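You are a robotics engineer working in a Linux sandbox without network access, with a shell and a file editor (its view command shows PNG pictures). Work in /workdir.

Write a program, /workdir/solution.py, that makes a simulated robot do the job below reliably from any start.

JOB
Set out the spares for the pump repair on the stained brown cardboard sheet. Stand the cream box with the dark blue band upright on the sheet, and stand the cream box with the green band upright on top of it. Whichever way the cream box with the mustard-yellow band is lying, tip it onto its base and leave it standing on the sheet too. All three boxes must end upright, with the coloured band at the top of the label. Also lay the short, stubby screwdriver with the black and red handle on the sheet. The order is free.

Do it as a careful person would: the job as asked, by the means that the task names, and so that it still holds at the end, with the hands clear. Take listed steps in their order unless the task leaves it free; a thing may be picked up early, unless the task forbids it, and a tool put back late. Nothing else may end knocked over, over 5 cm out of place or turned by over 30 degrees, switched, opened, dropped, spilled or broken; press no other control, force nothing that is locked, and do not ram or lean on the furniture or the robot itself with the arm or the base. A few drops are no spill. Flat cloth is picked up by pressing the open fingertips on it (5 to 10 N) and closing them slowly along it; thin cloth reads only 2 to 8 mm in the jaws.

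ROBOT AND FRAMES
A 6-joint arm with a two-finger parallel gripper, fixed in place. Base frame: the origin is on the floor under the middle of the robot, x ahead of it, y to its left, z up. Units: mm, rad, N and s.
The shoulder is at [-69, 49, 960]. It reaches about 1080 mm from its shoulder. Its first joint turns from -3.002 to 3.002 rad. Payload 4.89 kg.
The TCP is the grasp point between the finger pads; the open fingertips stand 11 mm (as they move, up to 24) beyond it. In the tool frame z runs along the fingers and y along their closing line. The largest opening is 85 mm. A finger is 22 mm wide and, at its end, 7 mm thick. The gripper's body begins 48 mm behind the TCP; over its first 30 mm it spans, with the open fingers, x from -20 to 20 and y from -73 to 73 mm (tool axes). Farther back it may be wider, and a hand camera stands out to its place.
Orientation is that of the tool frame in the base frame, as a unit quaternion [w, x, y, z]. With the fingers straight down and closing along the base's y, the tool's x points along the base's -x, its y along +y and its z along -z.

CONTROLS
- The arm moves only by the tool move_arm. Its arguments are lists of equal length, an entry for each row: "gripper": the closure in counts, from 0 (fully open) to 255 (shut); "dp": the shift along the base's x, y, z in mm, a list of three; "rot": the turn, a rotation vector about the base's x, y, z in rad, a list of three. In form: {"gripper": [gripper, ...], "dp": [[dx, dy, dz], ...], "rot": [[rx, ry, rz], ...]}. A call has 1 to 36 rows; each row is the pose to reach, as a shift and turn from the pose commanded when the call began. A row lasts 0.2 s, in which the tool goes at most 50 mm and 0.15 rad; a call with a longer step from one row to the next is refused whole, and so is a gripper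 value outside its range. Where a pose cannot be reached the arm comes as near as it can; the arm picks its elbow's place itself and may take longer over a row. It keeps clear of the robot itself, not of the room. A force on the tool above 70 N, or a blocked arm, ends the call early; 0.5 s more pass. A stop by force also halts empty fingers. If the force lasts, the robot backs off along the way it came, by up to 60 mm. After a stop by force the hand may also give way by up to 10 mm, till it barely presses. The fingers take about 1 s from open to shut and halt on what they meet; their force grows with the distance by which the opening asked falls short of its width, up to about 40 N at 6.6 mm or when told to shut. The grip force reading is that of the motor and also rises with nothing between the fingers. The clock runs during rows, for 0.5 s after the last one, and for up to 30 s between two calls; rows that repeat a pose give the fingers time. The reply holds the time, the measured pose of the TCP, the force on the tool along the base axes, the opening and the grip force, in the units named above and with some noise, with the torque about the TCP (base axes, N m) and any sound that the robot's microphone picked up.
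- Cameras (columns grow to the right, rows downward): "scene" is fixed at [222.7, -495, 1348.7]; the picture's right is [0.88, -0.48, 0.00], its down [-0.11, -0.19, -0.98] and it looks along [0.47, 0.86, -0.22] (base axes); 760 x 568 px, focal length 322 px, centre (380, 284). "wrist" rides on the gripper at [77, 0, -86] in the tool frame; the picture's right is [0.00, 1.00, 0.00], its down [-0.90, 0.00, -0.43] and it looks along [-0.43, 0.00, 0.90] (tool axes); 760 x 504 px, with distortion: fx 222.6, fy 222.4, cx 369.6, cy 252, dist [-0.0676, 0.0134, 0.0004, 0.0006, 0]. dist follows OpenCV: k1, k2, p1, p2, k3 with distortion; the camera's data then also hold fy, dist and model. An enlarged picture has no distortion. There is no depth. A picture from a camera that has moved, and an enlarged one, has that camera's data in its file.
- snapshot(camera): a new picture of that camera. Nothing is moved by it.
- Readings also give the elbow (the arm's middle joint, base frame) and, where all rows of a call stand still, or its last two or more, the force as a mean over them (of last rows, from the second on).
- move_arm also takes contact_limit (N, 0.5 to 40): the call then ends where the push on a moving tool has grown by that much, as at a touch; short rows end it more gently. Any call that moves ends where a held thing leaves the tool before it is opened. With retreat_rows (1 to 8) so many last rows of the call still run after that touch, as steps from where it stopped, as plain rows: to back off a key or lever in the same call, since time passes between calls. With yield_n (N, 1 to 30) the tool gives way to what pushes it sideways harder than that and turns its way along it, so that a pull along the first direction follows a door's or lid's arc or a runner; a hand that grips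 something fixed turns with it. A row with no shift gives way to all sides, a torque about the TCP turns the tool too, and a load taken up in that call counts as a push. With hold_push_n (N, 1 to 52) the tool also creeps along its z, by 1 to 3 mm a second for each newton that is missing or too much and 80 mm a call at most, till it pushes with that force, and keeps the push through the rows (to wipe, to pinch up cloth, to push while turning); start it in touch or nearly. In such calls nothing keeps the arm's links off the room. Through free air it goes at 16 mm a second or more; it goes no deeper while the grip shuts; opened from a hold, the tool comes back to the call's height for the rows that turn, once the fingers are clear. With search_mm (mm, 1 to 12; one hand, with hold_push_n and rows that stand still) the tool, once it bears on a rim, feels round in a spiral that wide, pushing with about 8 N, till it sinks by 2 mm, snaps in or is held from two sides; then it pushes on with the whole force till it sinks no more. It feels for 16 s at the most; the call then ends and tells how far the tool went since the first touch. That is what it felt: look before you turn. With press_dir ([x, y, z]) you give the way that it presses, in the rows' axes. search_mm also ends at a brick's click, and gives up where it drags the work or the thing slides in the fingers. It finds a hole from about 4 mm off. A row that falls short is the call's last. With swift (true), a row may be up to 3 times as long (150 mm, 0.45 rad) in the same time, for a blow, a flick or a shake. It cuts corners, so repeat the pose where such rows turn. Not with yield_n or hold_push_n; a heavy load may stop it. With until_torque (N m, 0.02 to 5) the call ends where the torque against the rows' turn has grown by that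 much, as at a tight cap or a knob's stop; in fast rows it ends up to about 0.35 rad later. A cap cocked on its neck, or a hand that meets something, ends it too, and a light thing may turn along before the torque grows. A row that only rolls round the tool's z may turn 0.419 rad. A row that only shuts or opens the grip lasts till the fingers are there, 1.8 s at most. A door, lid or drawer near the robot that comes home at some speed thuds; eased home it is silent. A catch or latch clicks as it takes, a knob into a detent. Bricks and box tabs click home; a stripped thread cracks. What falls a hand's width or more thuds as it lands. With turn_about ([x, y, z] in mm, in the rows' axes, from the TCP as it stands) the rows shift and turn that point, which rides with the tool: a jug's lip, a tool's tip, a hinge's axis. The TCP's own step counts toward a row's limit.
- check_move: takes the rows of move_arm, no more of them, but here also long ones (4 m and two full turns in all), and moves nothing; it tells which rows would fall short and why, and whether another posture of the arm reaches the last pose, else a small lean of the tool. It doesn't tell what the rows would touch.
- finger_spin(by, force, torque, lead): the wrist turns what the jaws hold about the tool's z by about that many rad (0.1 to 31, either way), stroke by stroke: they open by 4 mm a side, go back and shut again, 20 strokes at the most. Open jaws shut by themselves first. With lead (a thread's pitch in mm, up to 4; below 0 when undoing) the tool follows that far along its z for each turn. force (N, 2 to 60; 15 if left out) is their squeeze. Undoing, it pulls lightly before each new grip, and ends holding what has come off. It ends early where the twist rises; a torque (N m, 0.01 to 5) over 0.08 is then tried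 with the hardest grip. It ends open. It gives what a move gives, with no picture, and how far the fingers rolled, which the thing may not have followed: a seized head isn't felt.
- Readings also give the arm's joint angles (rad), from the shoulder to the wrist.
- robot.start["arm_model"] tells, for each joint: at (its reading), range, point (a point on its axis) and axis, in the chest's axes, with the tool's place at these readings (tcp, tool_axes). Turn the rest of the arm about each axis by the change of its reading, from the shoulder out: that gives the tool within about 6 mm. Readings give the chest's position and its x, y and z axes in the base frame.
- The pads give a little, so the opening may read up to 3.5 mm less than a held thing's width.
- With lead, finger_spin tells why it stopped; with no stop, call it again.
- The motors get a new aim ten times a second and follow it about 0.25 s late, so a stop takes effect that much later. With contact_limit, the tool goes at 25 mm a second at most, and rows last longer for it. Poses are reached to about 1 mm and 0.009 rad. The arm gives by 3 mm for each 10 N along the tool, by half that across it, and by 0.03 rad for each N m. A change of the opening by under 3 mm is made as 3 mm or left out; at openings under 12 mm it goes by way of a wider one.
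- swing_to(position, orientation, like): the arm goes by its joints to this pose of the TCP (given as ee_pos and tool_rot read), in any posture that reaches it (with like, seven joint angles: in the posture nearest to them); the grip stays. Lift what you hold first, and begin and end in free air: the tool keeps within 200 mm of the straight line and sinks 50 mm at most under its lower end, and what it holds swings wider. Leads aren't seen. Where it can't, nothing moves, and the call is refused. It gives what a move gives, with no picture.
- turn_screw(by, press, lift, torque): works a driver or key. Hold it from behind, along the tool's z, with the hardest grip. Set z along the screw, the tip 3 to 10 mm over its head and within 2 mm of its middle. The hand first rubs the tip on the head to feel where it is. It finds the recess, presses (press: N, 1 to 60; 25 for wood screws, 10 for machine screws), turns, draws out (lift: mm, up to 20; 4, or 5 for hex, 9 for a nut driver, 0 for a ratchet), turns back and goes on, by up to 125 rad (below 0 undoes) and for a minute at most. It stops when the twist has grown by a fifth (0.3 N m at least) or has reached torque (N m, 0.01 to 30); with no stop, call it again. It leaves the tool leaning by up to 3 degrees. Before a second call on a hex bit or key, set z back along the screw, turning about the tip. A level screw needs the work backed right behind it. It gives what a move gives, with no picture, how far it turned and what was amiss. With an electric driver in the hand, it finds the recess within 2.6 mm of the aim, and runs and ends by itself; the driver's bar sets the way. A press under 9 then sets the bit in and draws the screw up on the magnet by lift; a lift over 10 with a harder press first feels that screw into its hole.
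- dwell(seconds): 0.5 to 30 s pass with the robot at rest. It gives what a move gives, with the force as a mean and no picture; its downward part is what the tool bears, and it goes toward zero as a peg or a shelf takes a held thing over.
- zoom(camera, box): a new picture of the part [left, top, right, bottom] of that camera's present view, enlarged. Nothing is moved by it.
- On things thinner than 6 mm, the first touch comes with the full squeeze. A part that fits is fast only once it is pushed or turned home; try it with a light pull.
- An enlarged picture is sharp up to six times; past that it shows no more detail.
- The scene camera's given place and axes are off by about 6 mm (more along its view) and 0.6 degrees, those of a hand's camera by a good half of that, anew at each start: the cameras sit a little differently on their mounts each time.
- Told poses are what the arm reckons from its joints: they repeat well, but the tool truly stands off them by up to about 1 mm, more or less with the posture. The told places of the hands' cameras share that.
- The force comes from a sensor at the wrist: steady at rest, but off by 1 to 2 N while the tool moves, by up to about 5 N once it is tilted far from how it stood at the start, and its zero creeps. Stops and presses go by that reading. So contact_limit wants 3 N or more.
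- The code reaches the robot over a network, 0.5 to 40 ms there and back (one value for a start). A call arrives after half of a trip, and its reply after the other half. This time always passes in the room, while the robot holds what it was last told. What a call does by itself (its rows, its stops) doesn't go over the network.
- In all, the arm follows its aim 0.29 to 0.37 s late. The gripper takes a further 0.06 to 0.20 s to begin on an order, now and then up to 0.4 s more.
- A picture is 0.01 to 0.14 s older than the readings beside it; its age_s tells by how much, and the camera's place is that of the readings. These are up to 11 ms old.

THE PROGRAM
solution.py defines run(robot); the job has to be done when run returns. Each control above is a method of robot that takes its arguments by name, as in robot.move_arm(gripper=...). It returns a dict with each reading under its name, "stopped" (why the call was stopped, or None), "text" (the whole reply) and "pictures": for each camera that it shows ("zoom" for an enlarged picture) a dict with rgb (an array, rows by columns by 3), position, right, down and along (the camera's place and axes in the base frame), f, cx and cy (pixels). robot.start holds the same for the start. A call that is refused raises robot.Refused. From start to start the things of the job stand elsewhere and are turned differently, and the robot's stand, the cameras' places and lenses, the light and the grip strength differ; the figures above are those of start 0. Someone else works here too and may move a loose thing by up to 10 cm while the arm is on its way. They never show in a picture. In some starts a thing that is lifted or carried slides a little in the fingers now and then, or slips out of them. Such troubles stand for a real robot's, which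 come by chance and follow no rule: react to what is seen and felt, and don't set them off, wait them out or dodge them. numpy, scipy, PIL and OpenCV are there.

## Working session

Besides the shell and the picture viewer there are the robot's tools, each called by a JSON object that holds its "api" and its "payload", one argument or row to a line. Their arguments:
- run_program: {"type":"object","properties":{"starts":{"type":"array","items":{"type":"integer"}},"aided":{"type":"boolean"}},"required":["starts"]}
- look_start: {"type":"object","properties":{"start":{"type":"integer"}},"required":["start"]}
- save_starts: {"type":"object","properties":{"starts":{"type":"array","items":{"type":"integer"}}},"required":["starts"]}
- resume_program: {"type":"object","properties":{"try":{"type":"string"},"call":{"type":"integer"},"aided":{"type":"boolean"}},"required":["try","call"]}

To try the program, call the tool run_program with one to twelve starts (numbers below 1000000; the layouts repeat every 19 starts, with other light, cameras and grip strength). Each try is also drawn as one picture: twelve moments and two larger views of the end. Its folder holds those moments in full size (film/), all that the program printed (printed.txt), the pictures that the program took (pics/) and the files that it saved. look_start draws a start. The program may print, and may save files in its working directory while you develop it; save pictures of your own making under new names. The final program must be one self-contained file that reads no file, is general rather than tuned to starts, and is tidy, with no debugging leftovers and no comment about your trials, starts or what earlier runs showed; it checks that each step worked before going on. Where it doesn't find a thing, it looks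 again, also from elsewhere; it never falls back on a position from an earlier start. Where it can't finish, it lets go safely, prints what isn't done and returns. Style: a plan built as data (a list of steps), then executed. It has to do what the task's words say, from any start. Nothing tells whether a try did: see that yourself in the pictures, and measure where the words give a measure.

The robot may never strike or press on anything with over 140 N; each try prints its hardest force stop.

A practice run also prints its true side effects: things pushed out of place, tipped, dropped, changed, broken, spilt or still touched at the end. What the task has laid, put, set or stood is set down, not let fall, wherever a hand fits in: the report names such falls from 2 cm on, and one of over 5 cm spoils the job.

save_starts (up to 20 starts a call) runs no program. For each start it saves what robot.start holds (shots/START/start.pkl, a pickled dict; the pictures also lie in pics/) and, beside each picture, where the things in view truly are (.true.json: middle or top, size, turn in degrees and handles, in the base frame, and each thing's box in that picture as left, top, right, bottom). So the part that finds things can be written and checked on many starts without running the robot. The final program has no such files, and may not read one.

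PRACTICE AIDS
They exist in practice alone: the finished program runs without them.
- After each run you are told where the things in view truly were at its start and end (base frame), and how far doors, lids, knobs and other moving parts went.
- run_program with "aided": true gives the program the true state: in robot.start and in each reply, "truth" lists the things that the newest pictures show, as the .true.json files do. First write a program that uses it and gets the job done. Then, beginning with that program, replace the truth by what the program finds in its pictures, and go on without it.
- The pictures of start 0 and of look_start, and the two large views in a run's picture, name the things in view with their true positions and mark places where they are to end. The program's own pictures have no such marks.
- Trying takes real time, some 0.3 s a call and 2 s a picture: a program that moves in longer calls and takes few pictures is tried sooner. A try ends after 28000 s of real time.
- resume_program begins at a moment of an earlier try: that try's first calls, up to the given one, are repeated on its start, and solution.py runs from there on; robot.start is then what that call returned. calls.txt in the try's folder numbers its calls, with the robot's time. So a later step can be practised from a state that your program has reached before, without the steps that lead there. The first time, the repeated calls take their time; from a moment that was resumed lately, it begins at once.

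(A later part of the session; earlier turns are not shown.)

```bash
cd /workdir && cat dev/parts/c_boxes.py dev/parts/d_flat.py
```

```text
# ------------------------------------------------------------------------------ finding boxes

def _edge_samples():
    """Points along a box's edges, with each edge's direction and the normals of its two faces."""
    axes, rows = np.eye(3), []
    for along, i, j in ((0, 1, 2), (1, 2, 0), (2, 0, 1)):
        for a, b, t in grid([-1, 1], [-1, 1], np.linspace(-0.9, 0.9, 12)):
            rows.append([(a * axes[i] + b * axes[j] + t * axes[along]) * BOX_HALF,
                         axes[along], a * axes[i], b * axes[j]])
    return np.moveaxis(np.array(rows), 1, 0)


def _face_samples():
    """Points within a box's faces, with the faces' normals."""
    axes, rows, spots = np.eye(3), [], np.linspace(-0.8, 0.8, 5)
    for across, i, j in ((0, 1, 2), (1, 2, 0), (2, 0, 1)):
        for side, a, b in grid([-1, 1], spots, spots):
            rows.append([(side * axes[across] + a * axes[i] + b * axes[j]) * BOX_HALF, side * axes[across]])
    return np.moveaxis(np.array(rows), 1, 0)


EDGE_POINTS, EDGE_DIRECTIONS, EDGE_FACE_A, EDGE_FACE_B = _edge_samples()
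FACE_POINTS, FACE_NORMALS = _face_samples()
HALF_TURNS = [np.eye(3)] + [turn(np.pi * axis) for axis in np.eye(3)]
RESTING = [np.eye(3), turn(Y * np.pi / 2), turn(X * np.pi / 2)]     # standing, on a side, on a face
BAND_POINTS = grid(np.linspace(-36, 36, 9), [-BOX_HALF[1]], [42, 45, 48])
BAND_CHROMA = {BLUE: (-0.4, -0.36), GREEN: (-0.6, 0.28), YELLOW: (0.24, 0.8)}
GOOD_FIT = 0.6


def edge_profiles(view, box, others, reach):
    """For the box's visible edge points: how strong an edge the picture has at each step across."""
    to_eye = unit(box.into(view.camera.p) - EDGE_POINTS)
    facing_a, facing_b = (to_eye * EDGE_FACE_A).sum(1), (to_eye * EDGE_FACE_B).sum(1)
    index = np.flatnonzero((np.maximum(facing_a, facing_b) > 0.1) & view.shows(box.out(EDGE_POINTS), others))
    points = box.out(EDGE_POINTS[index])
    uv = view.pixels(points)
    normal = unit(view.pixels(points + EDGE_DIRECTIONS[index] @ box.R.T) - uv + 1e-9) @ [[0, 1], [-1, 0]]
    normal *= np.sign(((uv - view.pixels(box.p)) * normal).sum(1, keepdims=True) + 1e-9)
    steps = np.arange(-reach - 2, reach + 2.5)
    line = uv[:, None] + steps[:, None] * normal[:, None]
    tangent = (normal @ [[0, 1], [-1, 0]])[:, None]
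    tone = sum(sample(view.tone, line + t * tangent) for t in (-1.5, 0, 1.5)) / 3
    contrast = np.linalg.norm(tone[:, 3:-1] - tone[:, 1:-3], axis=2)
    cream = sample(view.cream, line)
    outline = (np.minimum(facing_a, facing_b) < 0)[index, None]
    beside = np.where(outline, cream[:, :-4], np.maximum(cream[:, :-4], cream[:, 4:]))
    return index, uv, normal, contrast * (sample(view.free, line[:, 2:-2]) > 0.99), beside


def edge_matches(view, box, others, reach):
    """Pair each visible edge point with the likeliest edge pixel within reach."""
    index, uv, normal, contrast, beside = edge_profiles(view, box, others, reach + 1)
    before, here, after = contrast[:, :-2], contrast[:, 1:-1], contrast[:, 2:]
    steps = np.arange(-reach, reach + 0.5)
    strength = (here >= before) * (here >= after) * here / (here + 0.1) * (0.4 + 0.6 * beside[:, 1:-1])
    best = np.arange(len(index)), np.argmax(strength * np.exp(-0.4 * (steps / reach) ** 2), 1)
    bend = np.minimum(before[best] - 2 * here[best] + after[best], -1e-6)
    offset = steps[best[1]] + np.clip((before[best] - after[best]) / (2 * bend), -0.5, 0.5)
    return index, uv + offset[:, None] * normal, normal, strength[best] * (here[best] > 0.05)


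def box_score(views, box, others):
    """From 0 to 1: how well the pictures bear out the box's edges and its cream faces."""
    edges, faces = [], []
    for view in views:
        index, found, normal, strength = edge_matches(view, box, others, 3)
        miss = ((view.pixels(box.out(EDGE_POINTS[index])) - found) * normal).sum(1)
        allowed = 1.0 + view.focal[0] / np.linalg.norm(box.p - view.camera.p) * 0.7
        edges.append(ramp(np.abs(miss), allowed + 1, allowed - 0.5) * ramp(strength, 0.1, 0.3))
        points = box.out(FACE_POINTS)
        facing = (unit(box.into(view.camera.p) - FACE_POINTS) * FACE_NORMALS).sum(1)
        seen = (facing > 0.25) & view.shows(points, others)
        printed = np.abs(FACE_NORMALS[seen, 1])
        faces.append(np.minimum(sample(view.cream, view.pixels(points[seen])) + 0.5 * printed, 1))
    edges, faces = np.concatenate(edges), np.concatenate(faces)
    if len(edges) < 20 or len(faces) < 10:
        return 0.0
    return edges.mean() * ramp(faces.mean(), 0.3, 0.9)


def fit_box(views, box, others, freedom, reaches=(10, 6, 4, 3, 2)):
    """Move a box onto its edges in the pictures. Each row of freedom is a shift and a turn about
    its middle, as large as is to be expected."""
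    def moved(amounts):
        twist = amounts @ freedom
        return Pose(box.p + twist[:3], turn(twist[3:]) @ box.R)

    amounts = np.zeros(len(freedom))
    for reach in reaches:
        matches = [(view, *edge_matches(view, moved(amounts), others, reach)) for view in views]
        strength = np.concatenate([m[4] for m in matches])

        def misses(a):
            pose = moved(a)
            return np.concatenate([((view.pixels(pose.out(EDGE_POINTS[index])) - found) * normal).sum(1)
                                   for view, index, found, normal, _ in matches])

        base, step = misses(amounts), np.zeros(len(freedom))
        slope = np.column_stack([misses(amounts + 0.01 * e) - base for e in np.eye(len(freedom))]) / 0.01
        for scale in (0.6 * reach, 0.4 * reach, 0.3 * reach, 0.3 * reach):
            weight = strength / (1 + ((base + slope @ step) / scale) ** 2) ** 2
            normal_matrix = slope.T @ (slope * weight[:, None]) + 10 * np.eye(len(freedom))
            step = -np.linalg.solve(normal_matrix, slope.T @ (base * weight) + 10 * amounts)
        amounts = amounts + step
    return moved(amounts)


def resting_freedom(rise=0.5):
    """What is unknown of a box that rests on something level."""
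    return np.diag([15, 15, rise, 0.004, 0.004, 0.2])


def held_freedom(hand):
    """What is unknown of a box between the pads: it can slide and pivot on them."""
    return np.kron(np.eye(2), hand.R.T) * np.array([[12], [1.5], [12], [0.015], [0.25], [0.015]])


def top_candidates(views, area, z, half):
    """Places and headings at which a level cream rectangle at height z shows best in all views."""
    cell = 4.0
    xs, ys = (np.arange(lo, hi, cell) for lo, hi in zip(*area))
    points = grid(xs, ys, [z]).reshape(len(xs), len(ys), 3)
    cream, count, tensor = np.ones(points.shape[:2], np.float32), 0, 0
    for view in views:
        uv = view.pixels(points)
        seen = (sample(view.free, uv) > 0.99).astype(np.float32)
        cream = np.minimum(cream, np.maximum(sample(view.cream, uv), 1 - seen))
        tone = sample(view.tone, uv)
        gx, gy = (cv2.Sobel(tone, cv2.CV_32F, *d, scale=0.25) for d in ((0, 1), (1, 0)))
        moments = np.dstack([(gx * gx).sum(2), (gx * gy).sum(2), (gy * gy).sum(2)])
        tensor = tensor + moments * (seen / (moments[..., 0] + moments[..., 2] + 0.03))[..., None]
        count = count + seen
    tensor = cv2.GaussianBlur((tensor / np.maximum(count, 1)[..., None]).astype(np.float32), (0, 0), 0.6)
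    cream *= count > 0
    centres = np.argwhere(cv2.blur(cream, (13, 13)) > 0.55)
    if not len(centres):
        return []
    spots, scores, angles = np.linspace(-0.85, 0.85, 7), [], np.arange(0, np.pi, np.pi / 30)
    for angle in angles:
        axes = turn(UP * angle)[:2, :2]

        def at(image, local):
            return sample(image, (centres[:, None] + local * half @ axes.T / cell)[..., ::-1])

        sides = []
        for local, (nx, ny) in ((grid([1], spots), axes[:, 0]), (grid(spots, [1]), axes[:, 1])):
            sides += [at(tensor, sign * local).mean(1) @ [nx * nx, 2 * nx * ny, ny * ny] for sign in (-1, 1)]
        scores.append(np.prod(np.array(sides) + 0.08, 0) ** 0.25 * at(cream, grid(spots, spots)).mean(1))
    best_angle, best, found = np.argmax(scores, 0), np.max(scores, 0), []
    while best.max() > 0.2 and len(found) < 5:
        k = np.argmax(best)
        found.append((best[k], points[tuple(centres[k])], angles[best_angle[k]]))
        best[np.linalg.norm(centres - centres[k], axis=1) * cell < 25] = 0
    return found


def without(things, thing):
    return [other for other in things if other is not thing]


def boxes_overlap(a, b):
    return block_distance(a.into(b.out(grid(*[np.linspace(-1, 1, 5)] * 3) * BOX_HALF)), BOX_HALF).min() < -10


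def raised(box, bench):
    return box.p[2] - half_height(box) > bench + 45


def stands_on(top, box):
    return (abs(top.p[2] - half_height(top) - box.p[2] - half_height(box)) < 12
            and np.linalg.norm((top.p - box.p)[:2]) < 70)


def find_support(views, top, bench, others, expected):
    """The box under a raised one, found by its sides, with its score."""
    foot = top.p - UP * half_height(top)
    resting = RESTING[0] if foot[2] - bench > 102 else RESTING[1]
    level = top.R[:, np.argmin(np.abs(top.R[2]))]
    guesses = [Pose(foot + [dx, dy, -np.abs(resting[2]) @ BOX_HALF], turn(UP * (bearing(level) + angle)) @ resting)
               for dx, dy, angle in grid([-18, 0, 18], [-18, 0, 18], [0, np.pi / 2])]
    guesses += [box for box in expected if stands_on(top, box)]
    fits = [fit_box(views, guess, others, resting_freedom(), (6, 4, 3, 2)) for guess in guesses]
    return max(((box_score(views, fit, others), fit) for fit in fits), key=lambda pair: pair[0])


def find_boxes(views, area, bench, expected):
    """Up to three boxes that rest on the bench or on each other; which is which is left open."""
    guesses = []
    for level, resting in itertools.product((0, 90, 110), RESTING):
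        half = np.abs(resting) @ BOX_HALF
        z = bench + SHEET_THICKNESS / 2 + level + 2 * half[2]
        for score, top, angle in top_candidates(views, area, z, half[:2]):
            guesses.append((score, Pose(top - UP * half[2], turn(UP * angle) @ resting)))
    guesses.sort(key=lambda pair: -pair[0])
    freedom = resting_freedom(rise=2.5)
    fits = [fit_box(views, guess, [], freedom, (5, 4, 3, 2)) for guess in expected + [g for _, g in guesses[:16]]]
    boxes = []
    while fits and len(boxes) < len(BOXES):
        scores = [box_score(views, fit, boxes) for fit in fits]
        if max(scores) < GOOD_FIT:
            break
        boxes.append(fits[int(np.argmax(scores))])
        fits = [fit for fit in fits if not boxes_overlap(fit, boxes[-1])]
    for top in [box for box in boxes if raised(box, bench)]:
        boxes = [box for box in boxes if not stands_on(top, box)]
        score, support = find_support(views, top, bench, boxes, expected)
        boxes = boxes + [support] if score > 0.5 else [box for box in boxes if box is not top]
    boxes = [fit_box(views, box, without(boxes, box), freedom, (3, 2)) for box in boxes]
    return sorted(boxes, key=lambda box: -box_score(views, box, without(boxes, box)))[:len(BOXES)]


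def read_band(views, box, others):
    """Which box this is, and its pose with the band at the top of the label; None if not seen."""
    best, best_share = None, 0.55
    for half_turn in HALF_TURNS:
        pose = Pose(box.p, box.R @ half_turn)
        points, chroma = pose.out(BAND_POINTS), [np.zeros((0, 2))]
        for view in views:
            width = np.linalg.norm(np.subtract(*view.pixels(pose.out(grid([0], [-BOX_HALF[1]], [38, 55])))))
            if unit(view.camera.p - points.mean(0)) @ -pose.R[:, 1] > 0.25 and width > 3.5:
                chroma.append(sample(view.chroma, view.pixels(points[view.shows(points, others)])))
        chroma = np.vstack(chroma)
        for name, colour in BAND_CHROMA.items():
            along = chroma @ colour / np.dot(colour, colour)
            alike = (along > 0.5) & (unit(chroma + 1e-9) @ unit(np.array(colour)) > 0.87)
            if len(alike) >= 12 and alike.mean() > best_share:
                best, best_share = (name, pose), alike.mean()
    return best


def name_boxes(views, found, known):
    """Tell the boxes apart by their bands, or else by where they were. Also gives the others."""
    named, unread = {}, []
    for box in found:
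        band = read_band(views, box, without(found, box))
        if band and band[0] not in named:
            named[band[0]] = band[1]
        else:
            unread.append(box)
    for distance in (20, 120):
        for box, name, half_turn in itertools.product(unread, BOXES, HALF_TURNS):
            pose = Pose(box.p, box.R @ half_turn)
            if (name in known and name not in named and any(box is other for other in unread)
                    and pose.near(known[name], distance, 0.8) and abs(pose.p[2] - known[name].p[2]) < 9):
                named[name], unread = pose, without(unread, box)
    return named, unread


def refit_held_box(view, held, others):
    """A held box's pose in the tool frame, which may have changed by sliding or pivoting."""
    hand, best, best_score = view.hand, held, 0.5
    for pivot, slide in grid([0, -0.2, 0.2, -0.45, 0.45], [0, 12, 25]):
        guess = (hand @ Pose(np.zeros(3), turn(Y * pivot)) @ held).shifted(-UP * slide)
        fit = fit_box([view], guess, others, held_freedom(hand), (14, 8, 5, 3, 2))
        score = box_score([view], fit, others)
        if score > best_score + 0.03:
            best, best_score = hand.inverse() @ fit, score
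        if best_score > 0.85:
            break
    return best


# ------------------------------------------------------- finding the screwdriver and the sheet

# The handle's outline as (x, radius, whether it is red up to the next point), and the shaft's x.
HANDLE = np.array([(-22, 0, 1), (-21.5, 7, 1), (-19.5, 12, 1), (-16.5, 15, 1), (-11.5, 16.3, 0), (-6, 16.6, 0),
                   (0, 16.6, 0), (8, 16, 0), (14, 14.5, 0), (20, 12.3, 1), (24, 12.6, 1), (28.5, 12.4, 1),
                   (30, 10.5, 1), (30.2, 4, 1)])
SHAFT = np.arange(46.0, 71, 4)
GOOD_DRIVER = 0.5


def driver_scores(views, places, z, boxes):
    """From 0 to 1, for each row (x, y, heading): how well the pictures show the screwdriver there."""
    centre = np.c_[places[:, :2], np.full(len(places), z)][:, None]
    axis = heading(places[:, 2:])
    ring, angle = grid(np.arange(len(HANDLE) - 1), np.arange(10) * np.pi / 5).T
    start, end = HANDLE[ring.astype(int)], HANDLE[ring.astype(int) + 1]
    (x, r, _), (dx, dr, _), is_red = (start + end).T[..., None] / 2, (end - start).T[..., None], start[:, 2]
    total, weights = 0, 0
    for view in views:
        side = unit(np.cross(axis, view.camera.p - centre))
        outward = np.cos(angle)[:, None] * np.cross(side, axis) + np.sin(angle)[:, None] * side
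        points = centre + x * axis + r * outward
        to_eye, to_bulge = unit(view.camera.p - points), centre + 2 * axis - points
        ahead = np.maximum((to_bulge * to_eye).sum(2), 0)
        clear = ramp(np.sqrt((to_bulge ** 2).sum(2) - ahead ** 2), 14, 16.5)
        uv = view.pixels(points)
        area = np.maximum(((dx * outward - dr * axis) * r * to_eye).sum(2), 0) * clear * sample(view.free, uv)
        red, black = ((sample(image, uv) * area) @ part / (area @ part + 1e-6)
                      for image, part in ((view.red, is_red), (view.black, 1 - is_red)))

        def along(image, xs, across):
            return sample(image, view.pixels(centre + xs[:, None] * axis + across * side))

        beside = np.minimum(*(along(view.black + view.red, HANDLE[4:10, 0], d).mean(1) for d in (-23, 23)))
        shaft = np.minimum(*(np.linalg.norm(along(view.tone, SHAFT, 0) - along(view.tone, SHAFT, d), axis=2)
                             for d in (-7, 7)))
        score = np.sqrt(red * black) * (1 - 0.6 * beside) * (0.7 + 0.3 * ramp(shaft, 0.05, 0.45).mean(1))
        weight = view.shows(centre + np.array([[-20], [10]]) * axis, boxes).all(1)
        weight = weight / np.linalg.norm(view.camera.p - centre[:, 0], axis=1) ** 2
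        total, weights = total + score * weight, weights + weight
    return total / np.maximum(weights, 1e-12)


def find_driver(views, area, z, boxes):
    """The screwdriver's pose, sought round each red patch within the area; None if not seen."""
    patches = []
    for view in views:
        centres = cv2.connectedComponentsWithStats((view.red > 0.8).astype(np.uint8))[3][1:]
        for point in onto_plane(view.camera, view.local_rays(centres), z + 5) if len(centres) else ():
            inside = (point[:2] > area[0]).all() and (point[:2] < area[1]).all()
            if inside and all(np.linalg.norm(point - other) > 8 for other in patches):
                patches.append(point)
    along, angle = grid([-18, 27], np.arange(0, 2 * np.pi, np.pi / 12)).T
    guesses = []
    for x, y, _ in patches[:80]:
        places = np.c_[x - along * np.cos(angle), y - along * np.sin(angle), angle]
        scores = driver_scores(views, places, z, boxes).reshape(2, -1)
        guesses += [(row.max(), places[k * len(row) + np.argmax(row)]) for k, row in enumerate(scores)]
    best, best_score = None, GOOD_DRIVER
    for _, place in sorted(guesses, key=lambda pair: -pair[0])[:6]:
        for step in (5, 3, 2, 1, 0.5):
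            places = place + grid(*[[0, -step, step]] * 3) * [1, 1, 0.04]
            scores = driver_scores(views, places, z, boxes)
            place = places[np.argmax(scores)]
        if scores.max() > best_score:
            best, best_score = Pose(np.array([*place[:2], z]), turn(UP * place[2])), scores.max()
    return best


class Region:
    """A level patch, kept as the distance to its outline, positive inside."""
    CELL = 2.5

    def __init__(self, mask, corner):
        self.pose = Pose(corner, np.eye(3))
        mask = np.pad(mask[1:-1, 1:-1], 1)
        inside, outside = ndimage.distance_transform_edt(mask), ndimage.distance_transform_edt(~mask)
        self.field = ((inside - outside + np.where(mask, -0.5, 0.5)) * self.CELL).astype(np.float32)

    @classmethod
    def cells(cls, area, z):
        xs, ys = (np.arange(lo, hi, cls.CELL) for lo, hi in zip(*area))
        return grid(xs, ys, [z]).reshape(len(xs), len(ys), 3)

    def depth(self, points):
        return sample(self.field, self.pose.into(points)[..., 1::-1] / self.CELL)

    def points(self, least, most=np.inf, stride=1):
        """Points of the patch whose depth lies in the given range."""
        field = self.field[::stride, ::stride]
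        cells = np.argwhere((field >= least) & (field <= most)) * stride * self.CELL
        return self.pose.out(np.c_[cells, np.zeros(len(cells))])


def brownness(views, points, boxes):
    """How brown the points look, and whether any view shows them."""
    seen = np.array([view.shows(points, boxes) for view in views])
    brown = np.array([sample(view.brown, view.pixels(points)) for view in views])
    return (brown * seen).sum(0) / np.maximum(seen.sum(0), 1), seen.any(0)


def find_sheet(views, area, bench, boxes):
    """The largest brown patch at the bench's height, if it is seen whole; else None."""
    cells = Region.cells(area, bench + SHEET_THICKNESS)
    brown, seen = brownness(views, cells, boxes)
    labels, count = ndimage.label(ndimage.binary_opening(brown > 0.55, iterations=2))
    if not count:
        return None
    mask = ndimage.binary_fill_holes(labels == 1 + np.argmax(np.bincount(labels.ravel())[1:]))
    rim = ndimage.binary_dilation(mask, iterations=3) & ~mask
    if mask.sum() * Region.CELL ** 2 < 20000 or seen[rim].mean() < 0.95:
        return None
    return Region(mask, cells[0, 0])


def track_sheet(views, sheet, boxes):
    """The motion that takes the sheet's outline to where the pictures show it; None if they don't."""
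    rim = np.vstack([sheet.points(1, 12, 2), sheet.points(-12, -1, 2)])[::2]
    sign, middle = np.sign(sheet.depth(rim)), rim.mean(0)
    cells = Region.cells((rim.min(0)[:2] - 140, rim.max(0)[:2] + 140), middle[2])
    brown, seen = brownness(views, cells, boxes)
    evidence = np.dstack([(2 * brown - 1) * seen, seen]).astype(np.float32)

    def motion(m):
        return Pose(middle + [m[0], m[1], 0], turn(UP * m[2])) @ Pose(-middle, np.eye(3))

    def agreement(m):
        votes, count = sample(evidence, (motion(m).out(rim) - cells[0, 0])[:, 1::-1] / Region.CELL).T
        return votes @ sign / max(count.sum(), 0.35 * len(rim))

    def refine(m):
        simplex = m + np.vstack([np.zeros(3), np.diag([4, 4, 0.03])])
        return minimize(lambda v: -agreement(v), m, method="Nelder-Mead", options={"initial_simplex": simplex}).x

    best = refine(np.zeros(3))
    if agreement(best) < 0.7 and len(views) > 1:
        shifts = np.arange(-120, 121, 12)
        best = refine(max(grid(shifts, shifts, np.arange(-0.6, 0.61, 0.1)), key=agreement))
    return motion(best) if agreement(best) > 0.6 else None


def find_clutter(views, area, bench, sheet, things):
    """The bench's top as far as it is seen, and the parts of it that other things cover."""
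    cells = Region.cells(area, bench)
    boxes = [pose for name, pose in things.items() if name != DRIVER]
    seen = np.array([view.shows(cells, boxes) for view in views])
    bare = (np.array([sample(view.teal, view.pixels(cells)) for view in views]) * seen).max(0) > 0.5
    bare |= sheet.depth(cells) > -8
    top = np.zeros(bare.shape, np.uint8)
    wide = ndimage.binary_opening(bare, iterations=6).astype(np.uint8)
    cv2.fillConvexPoly(top, cv2.convexHull(cv2.findNonZero(wide)), 1)
    covered = ndimage.binary_erosion(top, iterations=6) & seen.any(0) & ~bare
    for name, pose in things.items():
        covered &= distance_from(name, pose, cells) > 12
    return Region(top > 0, cells[0, 0]), Region(covered, cells[0, 0])
```

```bash
cd /workdir && cat dev/parts/e_arm.py dev/parts/f_plan.py
```

```text
# ------------------------------------------------------------------------------------ the arm

UPPER_ARM, FOREARM, WRIST_LINK, HAND_LENGTH, TOOL_OFFSET, FOREARM_OFFSET = 425, 392, 100, 242, 134, 7
JOINT_RANGES = np.array([(-2.9, 2.9), (-1.55, 1.85), (-1.0, 2.6), (-1.05, 4.65), (0.35, 2.8), (-2.95, 2.95)])
HAND_DOWN = turn(Y * np.pi)
CAMERA_PLACE = np.array([77.0, 0.0, -86.0])
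FULLY_OPEN = 85.3
ROWS_PER_CALL = 36


def hand_spheres(opening):
    """Spheres (x, y, z, radius) in the tool frame that cover the fingers, the body and the camera."""
    side, tip = opening / 2, finger_reach(opening)
    finger = np.vstack([grid([-7, 7], [side + 4], [tip - 4, tip - 20], [4]),
                        [(0, side + 10, tip - 42, 14), (0, side + 8, -66, 22)]])
    return np.vstack([finger, finger * [1, -1, 1, 1], grid([0], [0], [-118, -165, -210], [45]),
                      [(0, 0, -72, 24), (-50, 0, -88, 24), (83, 0, -98, 26)]])


class Arm:
    """The robot's arm and gripper: what they can reach, and moving them."""

    def __init__(self, robot):
        self.robot = robot
        self.root = np.array(robot.start["chest position"]) + robot.start["arm_model"]["point"][0]
        self.asked = FULLY_OPEN
        self._read(robot.start)

    def _read(self, reply):
        w, x, y, z = reply["tool_rot"]
        self.hand = Pose(np.array(reply["ee_pos"], float), Rotation.from_quat([x, y, z, w]).as_matrix())
        self.opening, self.squeeze = reply["grip_width"], reply["grasp_force"]

    def posture(self, hand):
        """For hand poses: the joint angles, the room left to the limits of reach (in mm, negative
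        beyond them), and spheres that cover the wrist and forearm, as centres and radii."""
        x, y, z = np.moveaxis(hand.R, -1, 0)
        wrist = hand.p - HAND_LENGTH * z - self.root
        radius = np.maximum(np.hypot(wrist[..., 0], wrist[..., 1]), TOOL_OFFSET + 1)
        swing = bearing(wrist) - np.arcsin(TOOL_OFFSET / radius)
        ahead, across = heading(swing), heading(swing + np.pi / 2)
        link = unit(np.cross(z, across) + 1e-9)
        end = wrist - WRIST_LINK * link
        out, height = (end * ahead).sum(-1), end[..., 2]
        span = np.hypot(out, height)
        elbow = np.arccos(np.clip((span ** 2 - UPPER_ARM ** 2 - FOREARM ** 2) / (2 * UPPER_ARM * FOREARM), -1, 1))
        shoulder = np.arctan2(out, height) - np.arctan2(FOREARM * np.sin(elbow), UPPER_ARM + FOREARM * np.cos(elbow))
        joints = np.stack([swing, shoulder, elbow,
                           shoulder + elbow + np.arctan2(link[..., 2], (link * ahead).sum(-1)),
                           np.arccos(np.clip((z * across).sum(-1), -1, 1)),
                           np.arctan2((y * link).sum(-1), -(x * link).sum(-1))], -1)
        room = 200 * np.minimum(joints - JOINT_RANGES[:, 0], JOINT_RANGES[:, 1] - joints).min(-1)
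        room = np.minimum(room, np.minimum(UPPER_ARM + FOREARM - 6 - span, radius - 260))
        near = UPPER_ARM * (np.sin(shoulder)[..., None] * ahead + np.cos(shoulder)[..., None] * UP)
        far = end + (FOREARM_OFFSET - TOOL_OFFSET) * across
        centres = [wrist, end, (end + far) / 2] + [far + share * (near - far) for share in (0, 0.2, 0.4, 0.6, 0.8)]
        return joints, room, np.stack(centres, -2) + self.root, np.full(len(centres), 50.0)

    def send(self, poses, **options):
        """Pass through the poses, a row each. Tells whether a touch ended the move early."""
        counts = int(np.clip(round(255 * (1 - self.asked / FULLY_OPEN)), 0, 255))
        while len(poses.p):
            turns = turn_between(self.hand.R, poses.R[:ROWS_PER_CALL])
            rows = int(np.argmax(np.r_[np.linalg.norm(turns, axis=1) > 2.5, True]))
            try:
                reply = self.robot.move_arm(gripper=[counts] * rows, dp=(poses.p[:rows] - self.hand.p).tolist(),
                                            rot=turns[:rows].tolist(), **options)
            except self.robot.Refused as refusal:
                raise Trouble(f"a move was refused: {refusal}") from None
            self._read(reply)
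            if reply["stopped"] and "as was asked" in reply["stopped"]:
                return True
            if reply["stopped"] or not self.hand.near(poses[rows - 1], 12, 0.1):
                raise Trouble(f"the arm stopped short: {reply['stopped'] or 'out of reach'}")
            poses = poses[rows:]
        return False

    def straight(self, goal, step=15, **options):
        shift, twist = goal.p - self.hand.p, turn_between(self.hand.R, goal.R)
        rows = int(max(np.linalg.norm(shift) / step, np.linalg.norm(twist) / 0.08)) + 1
        share = np.arange(1, rows + 1)[:, None] / rows
        return self.send(Pose(self.hand.p + share * shift, turn(share * twist) @ self.hand.R), **options)

    def set_opening(self, opening):
        self.asked = opening
        self.send(self.hand[None][[0, 0, 0]])


# ----------------------------------------------------------------------------------- planning

HOVER = 38.0        # height at which things are carried, and held over their place
BACK_OFF = 75.0     # how far behind a grip the open hand starts and ends
IMPOSSIBLE = 1000   # the cost of what must not be chosen
FOOTPRINT = {name: outside_of(name) for name in (*BOXES, DRIVER)}


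class Scene:
    """What is known of the bench and the things on it."""

    def __init__(self, bench):
        self.bench = bench
        self.sheet = self.top = self.clutter = None
        self.things = {}

    def boxes(self, but=None):
        return [pose for name, pose in self.things.items() if name not in (DRIVER, but)]

    def surface(self, points):
        on_sheet = self.sheet.depth(points) > 0 if self.sheet else np.zeros(points.shape[:-1])
        return self.bench + SHEET_THICKNESS * on_sheet

    def ground(self, points):
        """The surface with the clutter on it, which is taken to be about as high as it is wide."""
        if not self.clutter:
            return self.surface(points) + 120
        return self.surface(points) + np.clip(2.5 * self.clutter.depth(points), 0, 120)

    def clearance(self, centres, radii, but=None):
        """How far sets of spheres stay from the things, and how far above the ground."""
        gaps = [distance_from(name, pose, centres) for name, pose in self.things.items() if name != but]
        gap = np.min(gaps, 0) if gaps else np.full(centres.shape[:-1], 500.0)
        return (gap - radii).min(-1), (centres[..., 2] - radii - self.ground(centres)).min(-1)

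    def margin_on_sheet(self, name, pose):
        return self.sheet.depth(pose.out(FOOTPRINT[name])).min(-1)

    def box_on(self, name):
        """The box that stands on the named one, if any."""
        return next((other for other in BOXES if name in BOXES and other != name and other in self.things
                     and stands_on(self.things[other], self.things[name])), None)

    def frame_of(self, support):
        return self.sheet.pose if support == SHEET else self.things.get(support, Pose(np.zeros(3), np.eye(3)))

    def rest(self, name, pose):
        """Note a thing's pose, set level on what bears it."""
        if name == DRIVER:
            R, z = yawed(bearing(pose.R[:, 0])), self.surface(pose.p) + DRIVER_RADIUS
        else:
            axis = pose.R[:, np.argmax(np.abs(pose.R[2]))]
            R = turn(np.cross(axis * np.sign(axis[2]), UP)) @ pose.R
            under = [box.p[2] + half_height(box) for box in self.boxes(but=name) if stands_on(pose, box)]
            z = max(under or self.surface(pose.out(0.6 * block_points(BOX_HALF, 3)))) + np.abs(R[2]) @ BOX_HALF
        self.things[name] = Pose(np.array([*pose.p[:2], z]), R)

    def follow_sheet(self, views, boxes):
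        """If the sheet has moved, move it in mind with what is on it. Tells whether it is seen."""
        motion = track_sheet(views, self.sheet, boxes)
        if motion and np.abs(motion.out(self.sheet.points(0, 3)) - self.sheet.points(0, 3)).max() > 10:
            self.things = {name: motion @ pose if self.sheet.depth(pose.p) > 0 else pose
                           for name, pose in self.things.items()}
            self.sheet.pose = motion @ self.sheet.pose
        return motion is not None

    def has_done(self, name, support):
        pose = self.things.get(name)
        if pose is None or (name in BOXES and pose.R[2, 2] < 0.99):
            return False
        if support == SHEET:
            return not raised(pose, self.bench) and self.margin_on_sheet(name, pose) > 0
        return (self.has_done(support, dict(PLAN)[support]) and self.box_on(support) == name
                and np.linalg.norm((pose.p - self.things[support].p)[:2]) < 12)


@dataclass
class Load:
    """A thing in the hand, with its pose in the tool frame."""
    name: str
    held: Pose


def room_for(arm, scene, hand, opening, but=None, load=None):
    """For hand poses: joint angles, and the room to the limits of reach, to things and to the ground."""
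    joints, reach, centres, radii = arm.posture(hand)
    spheres = hand_spheres(opening)
    if load:
        points = load.held.out(FOOTPRINT[load.name])
        spheres = np.vstack([spheres, np.c_[points, np.zeros(len(points))]])
    centres = np.concatenate([centres, hand.out(spheres[:, :3])], -2)
    return joints, reach, *scene.clearance(centres, np.r_[radii, spheres[:, 3]], load.name if load else but)


def lean_and_yaw(R):
    """A hand's orientation as a lean away from straight down, after a turn about the vertical."""
    axis = np.cross(R[:, 2], UP)
    lean = unit(axis + 1e-12) * np.arctan2(np.linalg.norm(axis), -R[2, 2])
    return lean, bearing((turn(-lean) @ R @ HAND_DOWN.T)[:, 0])


class Route:
    """A path in three legs to a pose of the hand, clear of everything and low if a thing is held."""

    def __init__(self, arm, scene, goal, load=None):
        self.arm, self.scene, self.load = arm, scene, load
        self.ends = np.array([arm.hand.p, goal.p])
        (lean_a, yaw_a), (lean_b, yaw_b) = lean_and_yaw(arm.hand.R), lean_and_yaw(goal.R)
        change = arm.posture(goal)[0] - arm.posture(arm.hand)[0]
        within_range = change[0] - change[5]
        self.leans, self.yaws = (lean_a, lean_b - lean_a), (yaw_a, within_range + wrap(yaw_b - yaw_a - within_range))
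        self.length = np.linalg.norm(goal.p - arm.hand.p) + 100 * (abs(self.yaws[1]) + np.linalg.norm(self.leans[1]))
        for effort in (120, 500):
            self.bends = self._search(effort)
            _, reach, gap, height = room_for(arm, scene, self._poses(self.bends, np.linspace(0, 3, 120)), arm.opening,
                                             load=load)
            if all(room.min() >= min(least, room[0] - 2, room[-1] - 2) for room, least in
                   ((reach, 0), (gap, 8), (height, 5))):
                return
        raise Trouble("there is no clear way for the arm")

    def _poses(self, bends, along):
        """Poses at the given places (0 to 3) along routes. A route's two bends each hold a shift
        from the straight line, and how far the lean and the turn are ahead of an even pace."""
        share = along[:, None] / 3
        offset = shortfall(np.abs(along[:, None] - [1, 2]), 1) @ bends
        lean, yaw = np.moveaxis(np.clip(share + offset[..., 3:] / 300, 0, 1), -1, 0)
        return Pose(self.ends[0] + share * (self.ends[1] - self.ends[0]) + offset[..., :3],
                    turn(self.leans[0] + lean[..., None] * self.leans[1])
                    @ yawed(self.yaws[0] + yaw * self.yaws[1]) @ HAND_DOWN)

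    @staticmethod
    def _steps(poses, turn_weight):
        turned = np.linalg.norm(np.diff(poses.R, axis=-3), axis=(-2, -1)) / np.sqrt(2)
        return np.linalg.norm(np.diff(poses.p, axis=-2), axis=-1), turn_weight * turned

    def _cost(self, bends):
        poses = self._poses(bends, np.linspace(0, 3, 28))
        _, reach, gap, height = room_for(self.arm, self.scene, poses, self.arm.opening, load=self.load)
        keep_gap, keep_height = (HOVER, HOVER) if self.load else (70, 130)
        rate = (1 + (shortfall(gap, keep_gap) * 6 / keep_gap) ** 2 + (shortfall(height, keep_height) * 4 / keep_height) ** 2
                + sum(shortfall(room, least) ** 2 for room, least in ((reach, 8), (gap, 12), (height, 12))))
        if self.load:
            rate += shortfall(HOVER + 5, height) / 50
        return ((rate[:, 1:] + rate[:, :-1]) * np.hypot(*self._steps(poses, 100))).sum(1)

    def _search(self, count):
        """The cheapest bends, by drawing ever closer round the best so far."""
        random = np.random.default_rng(count)
        best = np.zeros((1, 2, 5))
        mean, spread = best[0] + [0, 0, 0.15 * self.length, 0, 0], np.full((2, 5), min(0.3 * self.length + 10, 130))
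        for _ in range(14):
            drawn = np.vstack([best, mean + spread * random.standard_normal((count, 2, 5))])
            best = drawn[np.argsort(self._cost(drawn))[:count // 8]]
            mean, spread = best.mean(0), 0.75 * best.std(0) + 0.3 * spread
        return best[0]

    def rows(self, step, short_by=0.0):
        """Poses to send, with an eased start and stop; they may end short of the goal."""
        along = np.linspace(0, 3, 241)
        poses = self._poses(self.bends, along)
        gone = np.r_[0, np.cumsum(np.maximum(*self._steps(poses, step / 0.11)))]
        total = gone[np.argmax(np.linalg.norm(poses.p - poses.p[-1], axis=1) <= short_by) if short_by else -1]
        count = int(total / step) + 4
        pace = np.minimum(np.minimum(np.arange(count) + 1, count - np.arange(count)), 3)
        return self._poses(self.bends, np.interp(total * np.cumsum(pace) / pace.sum(), gone, along))


def viewpoint(arm, scene, aim, azimuth, elevation, distance):
    """A hand pose within reach whose camera looks at a point as nearly as asked."""
    options = grid(np.linspace(-1.2, 1.2, 13), np.arange(0.7, 1.6, 0.08), [0.7, 0.85, 1, 1.15], [0, np.pi])
    swing, dip, scale, roll = options.T
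    R = yawed(azimuth + swing) @ turn(np.outer(dip - np.pi / 2, Y)) @ HAND_DOWN @ yawed(roll)
    hands = Pose(aim - (distance * scale)[:, None] * R[..., 2] - R @ CAMERA_PLACE, R)
    _, reach, gap, height = room_for(arm, scene, hands, FULLY_OPEN)
    cost = (swing * np.cos(dip)) ** 2 + 0.1 * swing ** 2 + (dip - elevation) ** 2 + (scale - 1) ** 2 + 0.05 * roll
    return hands[np.argmin(cost + (shortfall(reach, 20) + shortfall(gap, 80) + shortfall(height, 100)) / 20)]


def box_grips():
    """Hand poses in a box's axes: across its thickness, from every side."""
    angle, roll = grid(np.arange(24) * np.pi / 12, [0, np.pi]).T
    R = turn(np.outer(angle, Y)) @ HAND_DOWN @ yawed(roll)
    return Pose(np.zeros((len(R), 3)), R).backed((np.abs(R[..., 2]) @ BOX_HALF - 33)[:, None])


def driver_grips():
    """Hand poses in the screwdriver's axes: across the handle, with the tips just off the ground."""
    pitch, roll, flip = grid(np.linspace(-0.9, 0.9, 13), np.linspace(-0.36, 0.36, 9), [0, np.pi]).T
    R = turn(np.outer(roll, X)) @ turn(np.outer(pitch, Y)) @ HAND_DOWN @ yawed(flip)
    tips = np.abs(R[:, 2]) @ [11, GRIPS[DRIVER].open / 2 + 6, finger_reach(2 * DRIVER_RADIUS)]
    return Pose(np.zeros((len(R), 3)), R).backed(((tips + 2.5 - DRIVER_RADIUS) / -R[:, 2, 2])[:, None])


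@dataclass
class Grip:
    """The openings for a thing: on the way in, asked while holding it, and the least with it inside."""
    open: float
    shut: float
    least: float


GRIPS = {DRIVER: Grip(54, 27, 28), **dict.fromkeys(BOXES, Grip(FULLY_OPEN, 65, 58))}


def choose_grip(arm, scene, name, goals, goal_costs, failed):
    """The best grip for taking a thing to one of the goals, and that goal; None if there is none."""
    def costs(hands):
        total = 25 * np.arccos(np.clip(-hands.R[..., 2, 2], -1, 1)) ** 2
        for poses in (hands.backed(BACK_OFF), hands.shifted(UP * HOVER), hands):
            joints, reach, gap, height = room_for(arm, scene, poses, GRIPS[name].open, but=name)
            total = total + shortfall(reach, 12) / 3 + (shortfall(gap, 22) / 4) ** 2 + shortfall(height, 2) / 2
            total = total + IMPOSSIBLE * ((reach < 0) | (gap < 2)) + 10 * shortfall(2.5, np.abs(joints[..., 5]))
        return total + IMPOSSIBLE * (hands.R[..., 2, 2] > -0.45), joints[..., 5]

    grips = driver_grips() if name == DRIVER else box_grips()
    taking, roll = costs(scene.things[name] @ grips)
    taking += 0.5 * np.abs(roll - arm.posture(arm.hand)[0][5])
    for grip in failed:
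        taking += 12 * (np.linalg.norm(turn_between(grip.R, grips.R), axis=1) < 0.25)
    best = [k for k in np.argsort(taking)[:16] if taking[k] < IMPOSSIBLE]
    if not best:
        return None
    leaving, end_roll = costs(goals[:, None] @ grips[best])
    total = taking[best] + leaving + np.abs(end_roll - roll[best]) + goal_costs[:, None]
    goal, grip = np.unravel_index(np.argmin(total), total.shape)
    return (grips[best[grip]], goals[goal]) if total[goal, grip] < IMPOSSIBLE else None


def crowding(name, other, gap):
    """The cost of too small a gap between two things; boxes need room for the fingers."""
    return (shortfall(gap, 20 if DRIVER in (name, other) else 38) / 4) ** 2 + IMPOSSIBLE * (gap < 8)


def free_places(scene, name, points, resting, costs):
    """The best places for a thing over the given points, two headings at each, with their costs."""
    yaws = np.arange(36) * np.pi / 18
    places = Pose(np.repeat(points, len(yaws), 0), np.tile(yawed(yaws) @ resting, (len(points), 1, 1)))
    places.p[:, 2] = scene.surface(places.p) + (DRIVER_RADIUS if name == DRIVER else half_height(places))
    outlines = places.out(FOOTPRINT[name])
    cost = costs(places) + shortfall((outlines[..., 2] - scene.ground(outlines)).min(1), 0) / 2
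    for other, pose in scene.things.items():
        cost += crowding(other, name, distance_from(other, pose, outlines).min(1)) * (other != name)
    best = (np.argsort(cost.reshape(len(points), -1))[:, :2] + len(yaws) * np.arange(len(points))[:, None]).ravel()
    best = best[np.argsort(cost[best])[:220]]
    return places[best], cost[best]


def places_on_sheet(scene, name, root):
    """Places well within the sheet that leave room for what is still to come. Labels face the
    robot, and the far end is filled first, so that nothing is carried over what is set out."""
    points = scene.sheet.points(30, stride=4)
    middle = points.mean(0)
    onward = unit((middle - np.mean([pose.p for pose in scene.things.values()], 0)) * [1, 1, 0])

    def places_for(thing):
        def costs(places):
            margin = scene.margin_on_sheet(thing, places)
            askew = 0 if thing == DRIVER else wrap(bearing(places.R[..., 1]) - bearing(middle - root))
            ahead = (places.p - middle) @ onward if thing == name else 0
            return (shortfall(margin, 22) / 3) ** 2 + IMPOSSIBLE * (margin < 4) + 6 * askew ** 2 - ahead / 40

        return free_places(scene, thing, points, np.eye(3), costs)

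    things = [name] + [other for other, on in PLAN if on == SHEET and other != name and not scene.has_done(other, on)]
    places, costs = zip(*[places_for(thing) for thing in things[:3]])
    index = np.ix_(*[range(len(cost)) for cost in costs])
    later = sum((cost[k] for cost, k in zip(costs[1:], index[1:])), np.zeros(index[0].shape))
    for i, j in itertools.combinations(range(len(places)), 2):
        outlines = places[j].out(FOOTPRINT[things[j]])
        gaps = np.array([distance_from(things[i], places[i][k], outlines).min(1) for k in range(len(costs[i]))])
        later = later + crowding(things[i], things[j], gaps)[index[i], index[j]]
    return places[0], costs[0] + np.minimum(later.reshape(len(later), -1).min(1), 200)


def places_nearby(scene, name, resting):
    """Places to put a box aside, wholly on the bench or wholly on the sheet."""
    here = scene.things[name].p
    points = here + grid(*[np.arange(-200, 201, 20)] * 2, [0])

    def costs(places):
        depth = scene.sheet.depth(places.out(FOOTPRINT[name]))
        return (np.linalg.norm((places.p - here)[:, :2], axis=1) / 30 + 30 * (np.abs(np.sign(depth).mean(1)) < 1)
                + IMPOSSIBLE * (scene.top.depth(places.p) < 70))

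    return free_places(scene, name, points, resting, costs)


def places_on_box(scene, support):
    """Square on the other box, with the label to either side."""
    box = scene.things[support]
    return Pose(np.tile(box.p + UP * 2 * BOX_HALF[2], (2, 1)), yawed(np.array([0, np.pi])) @ box.R), np.array([0, 30.0])
```

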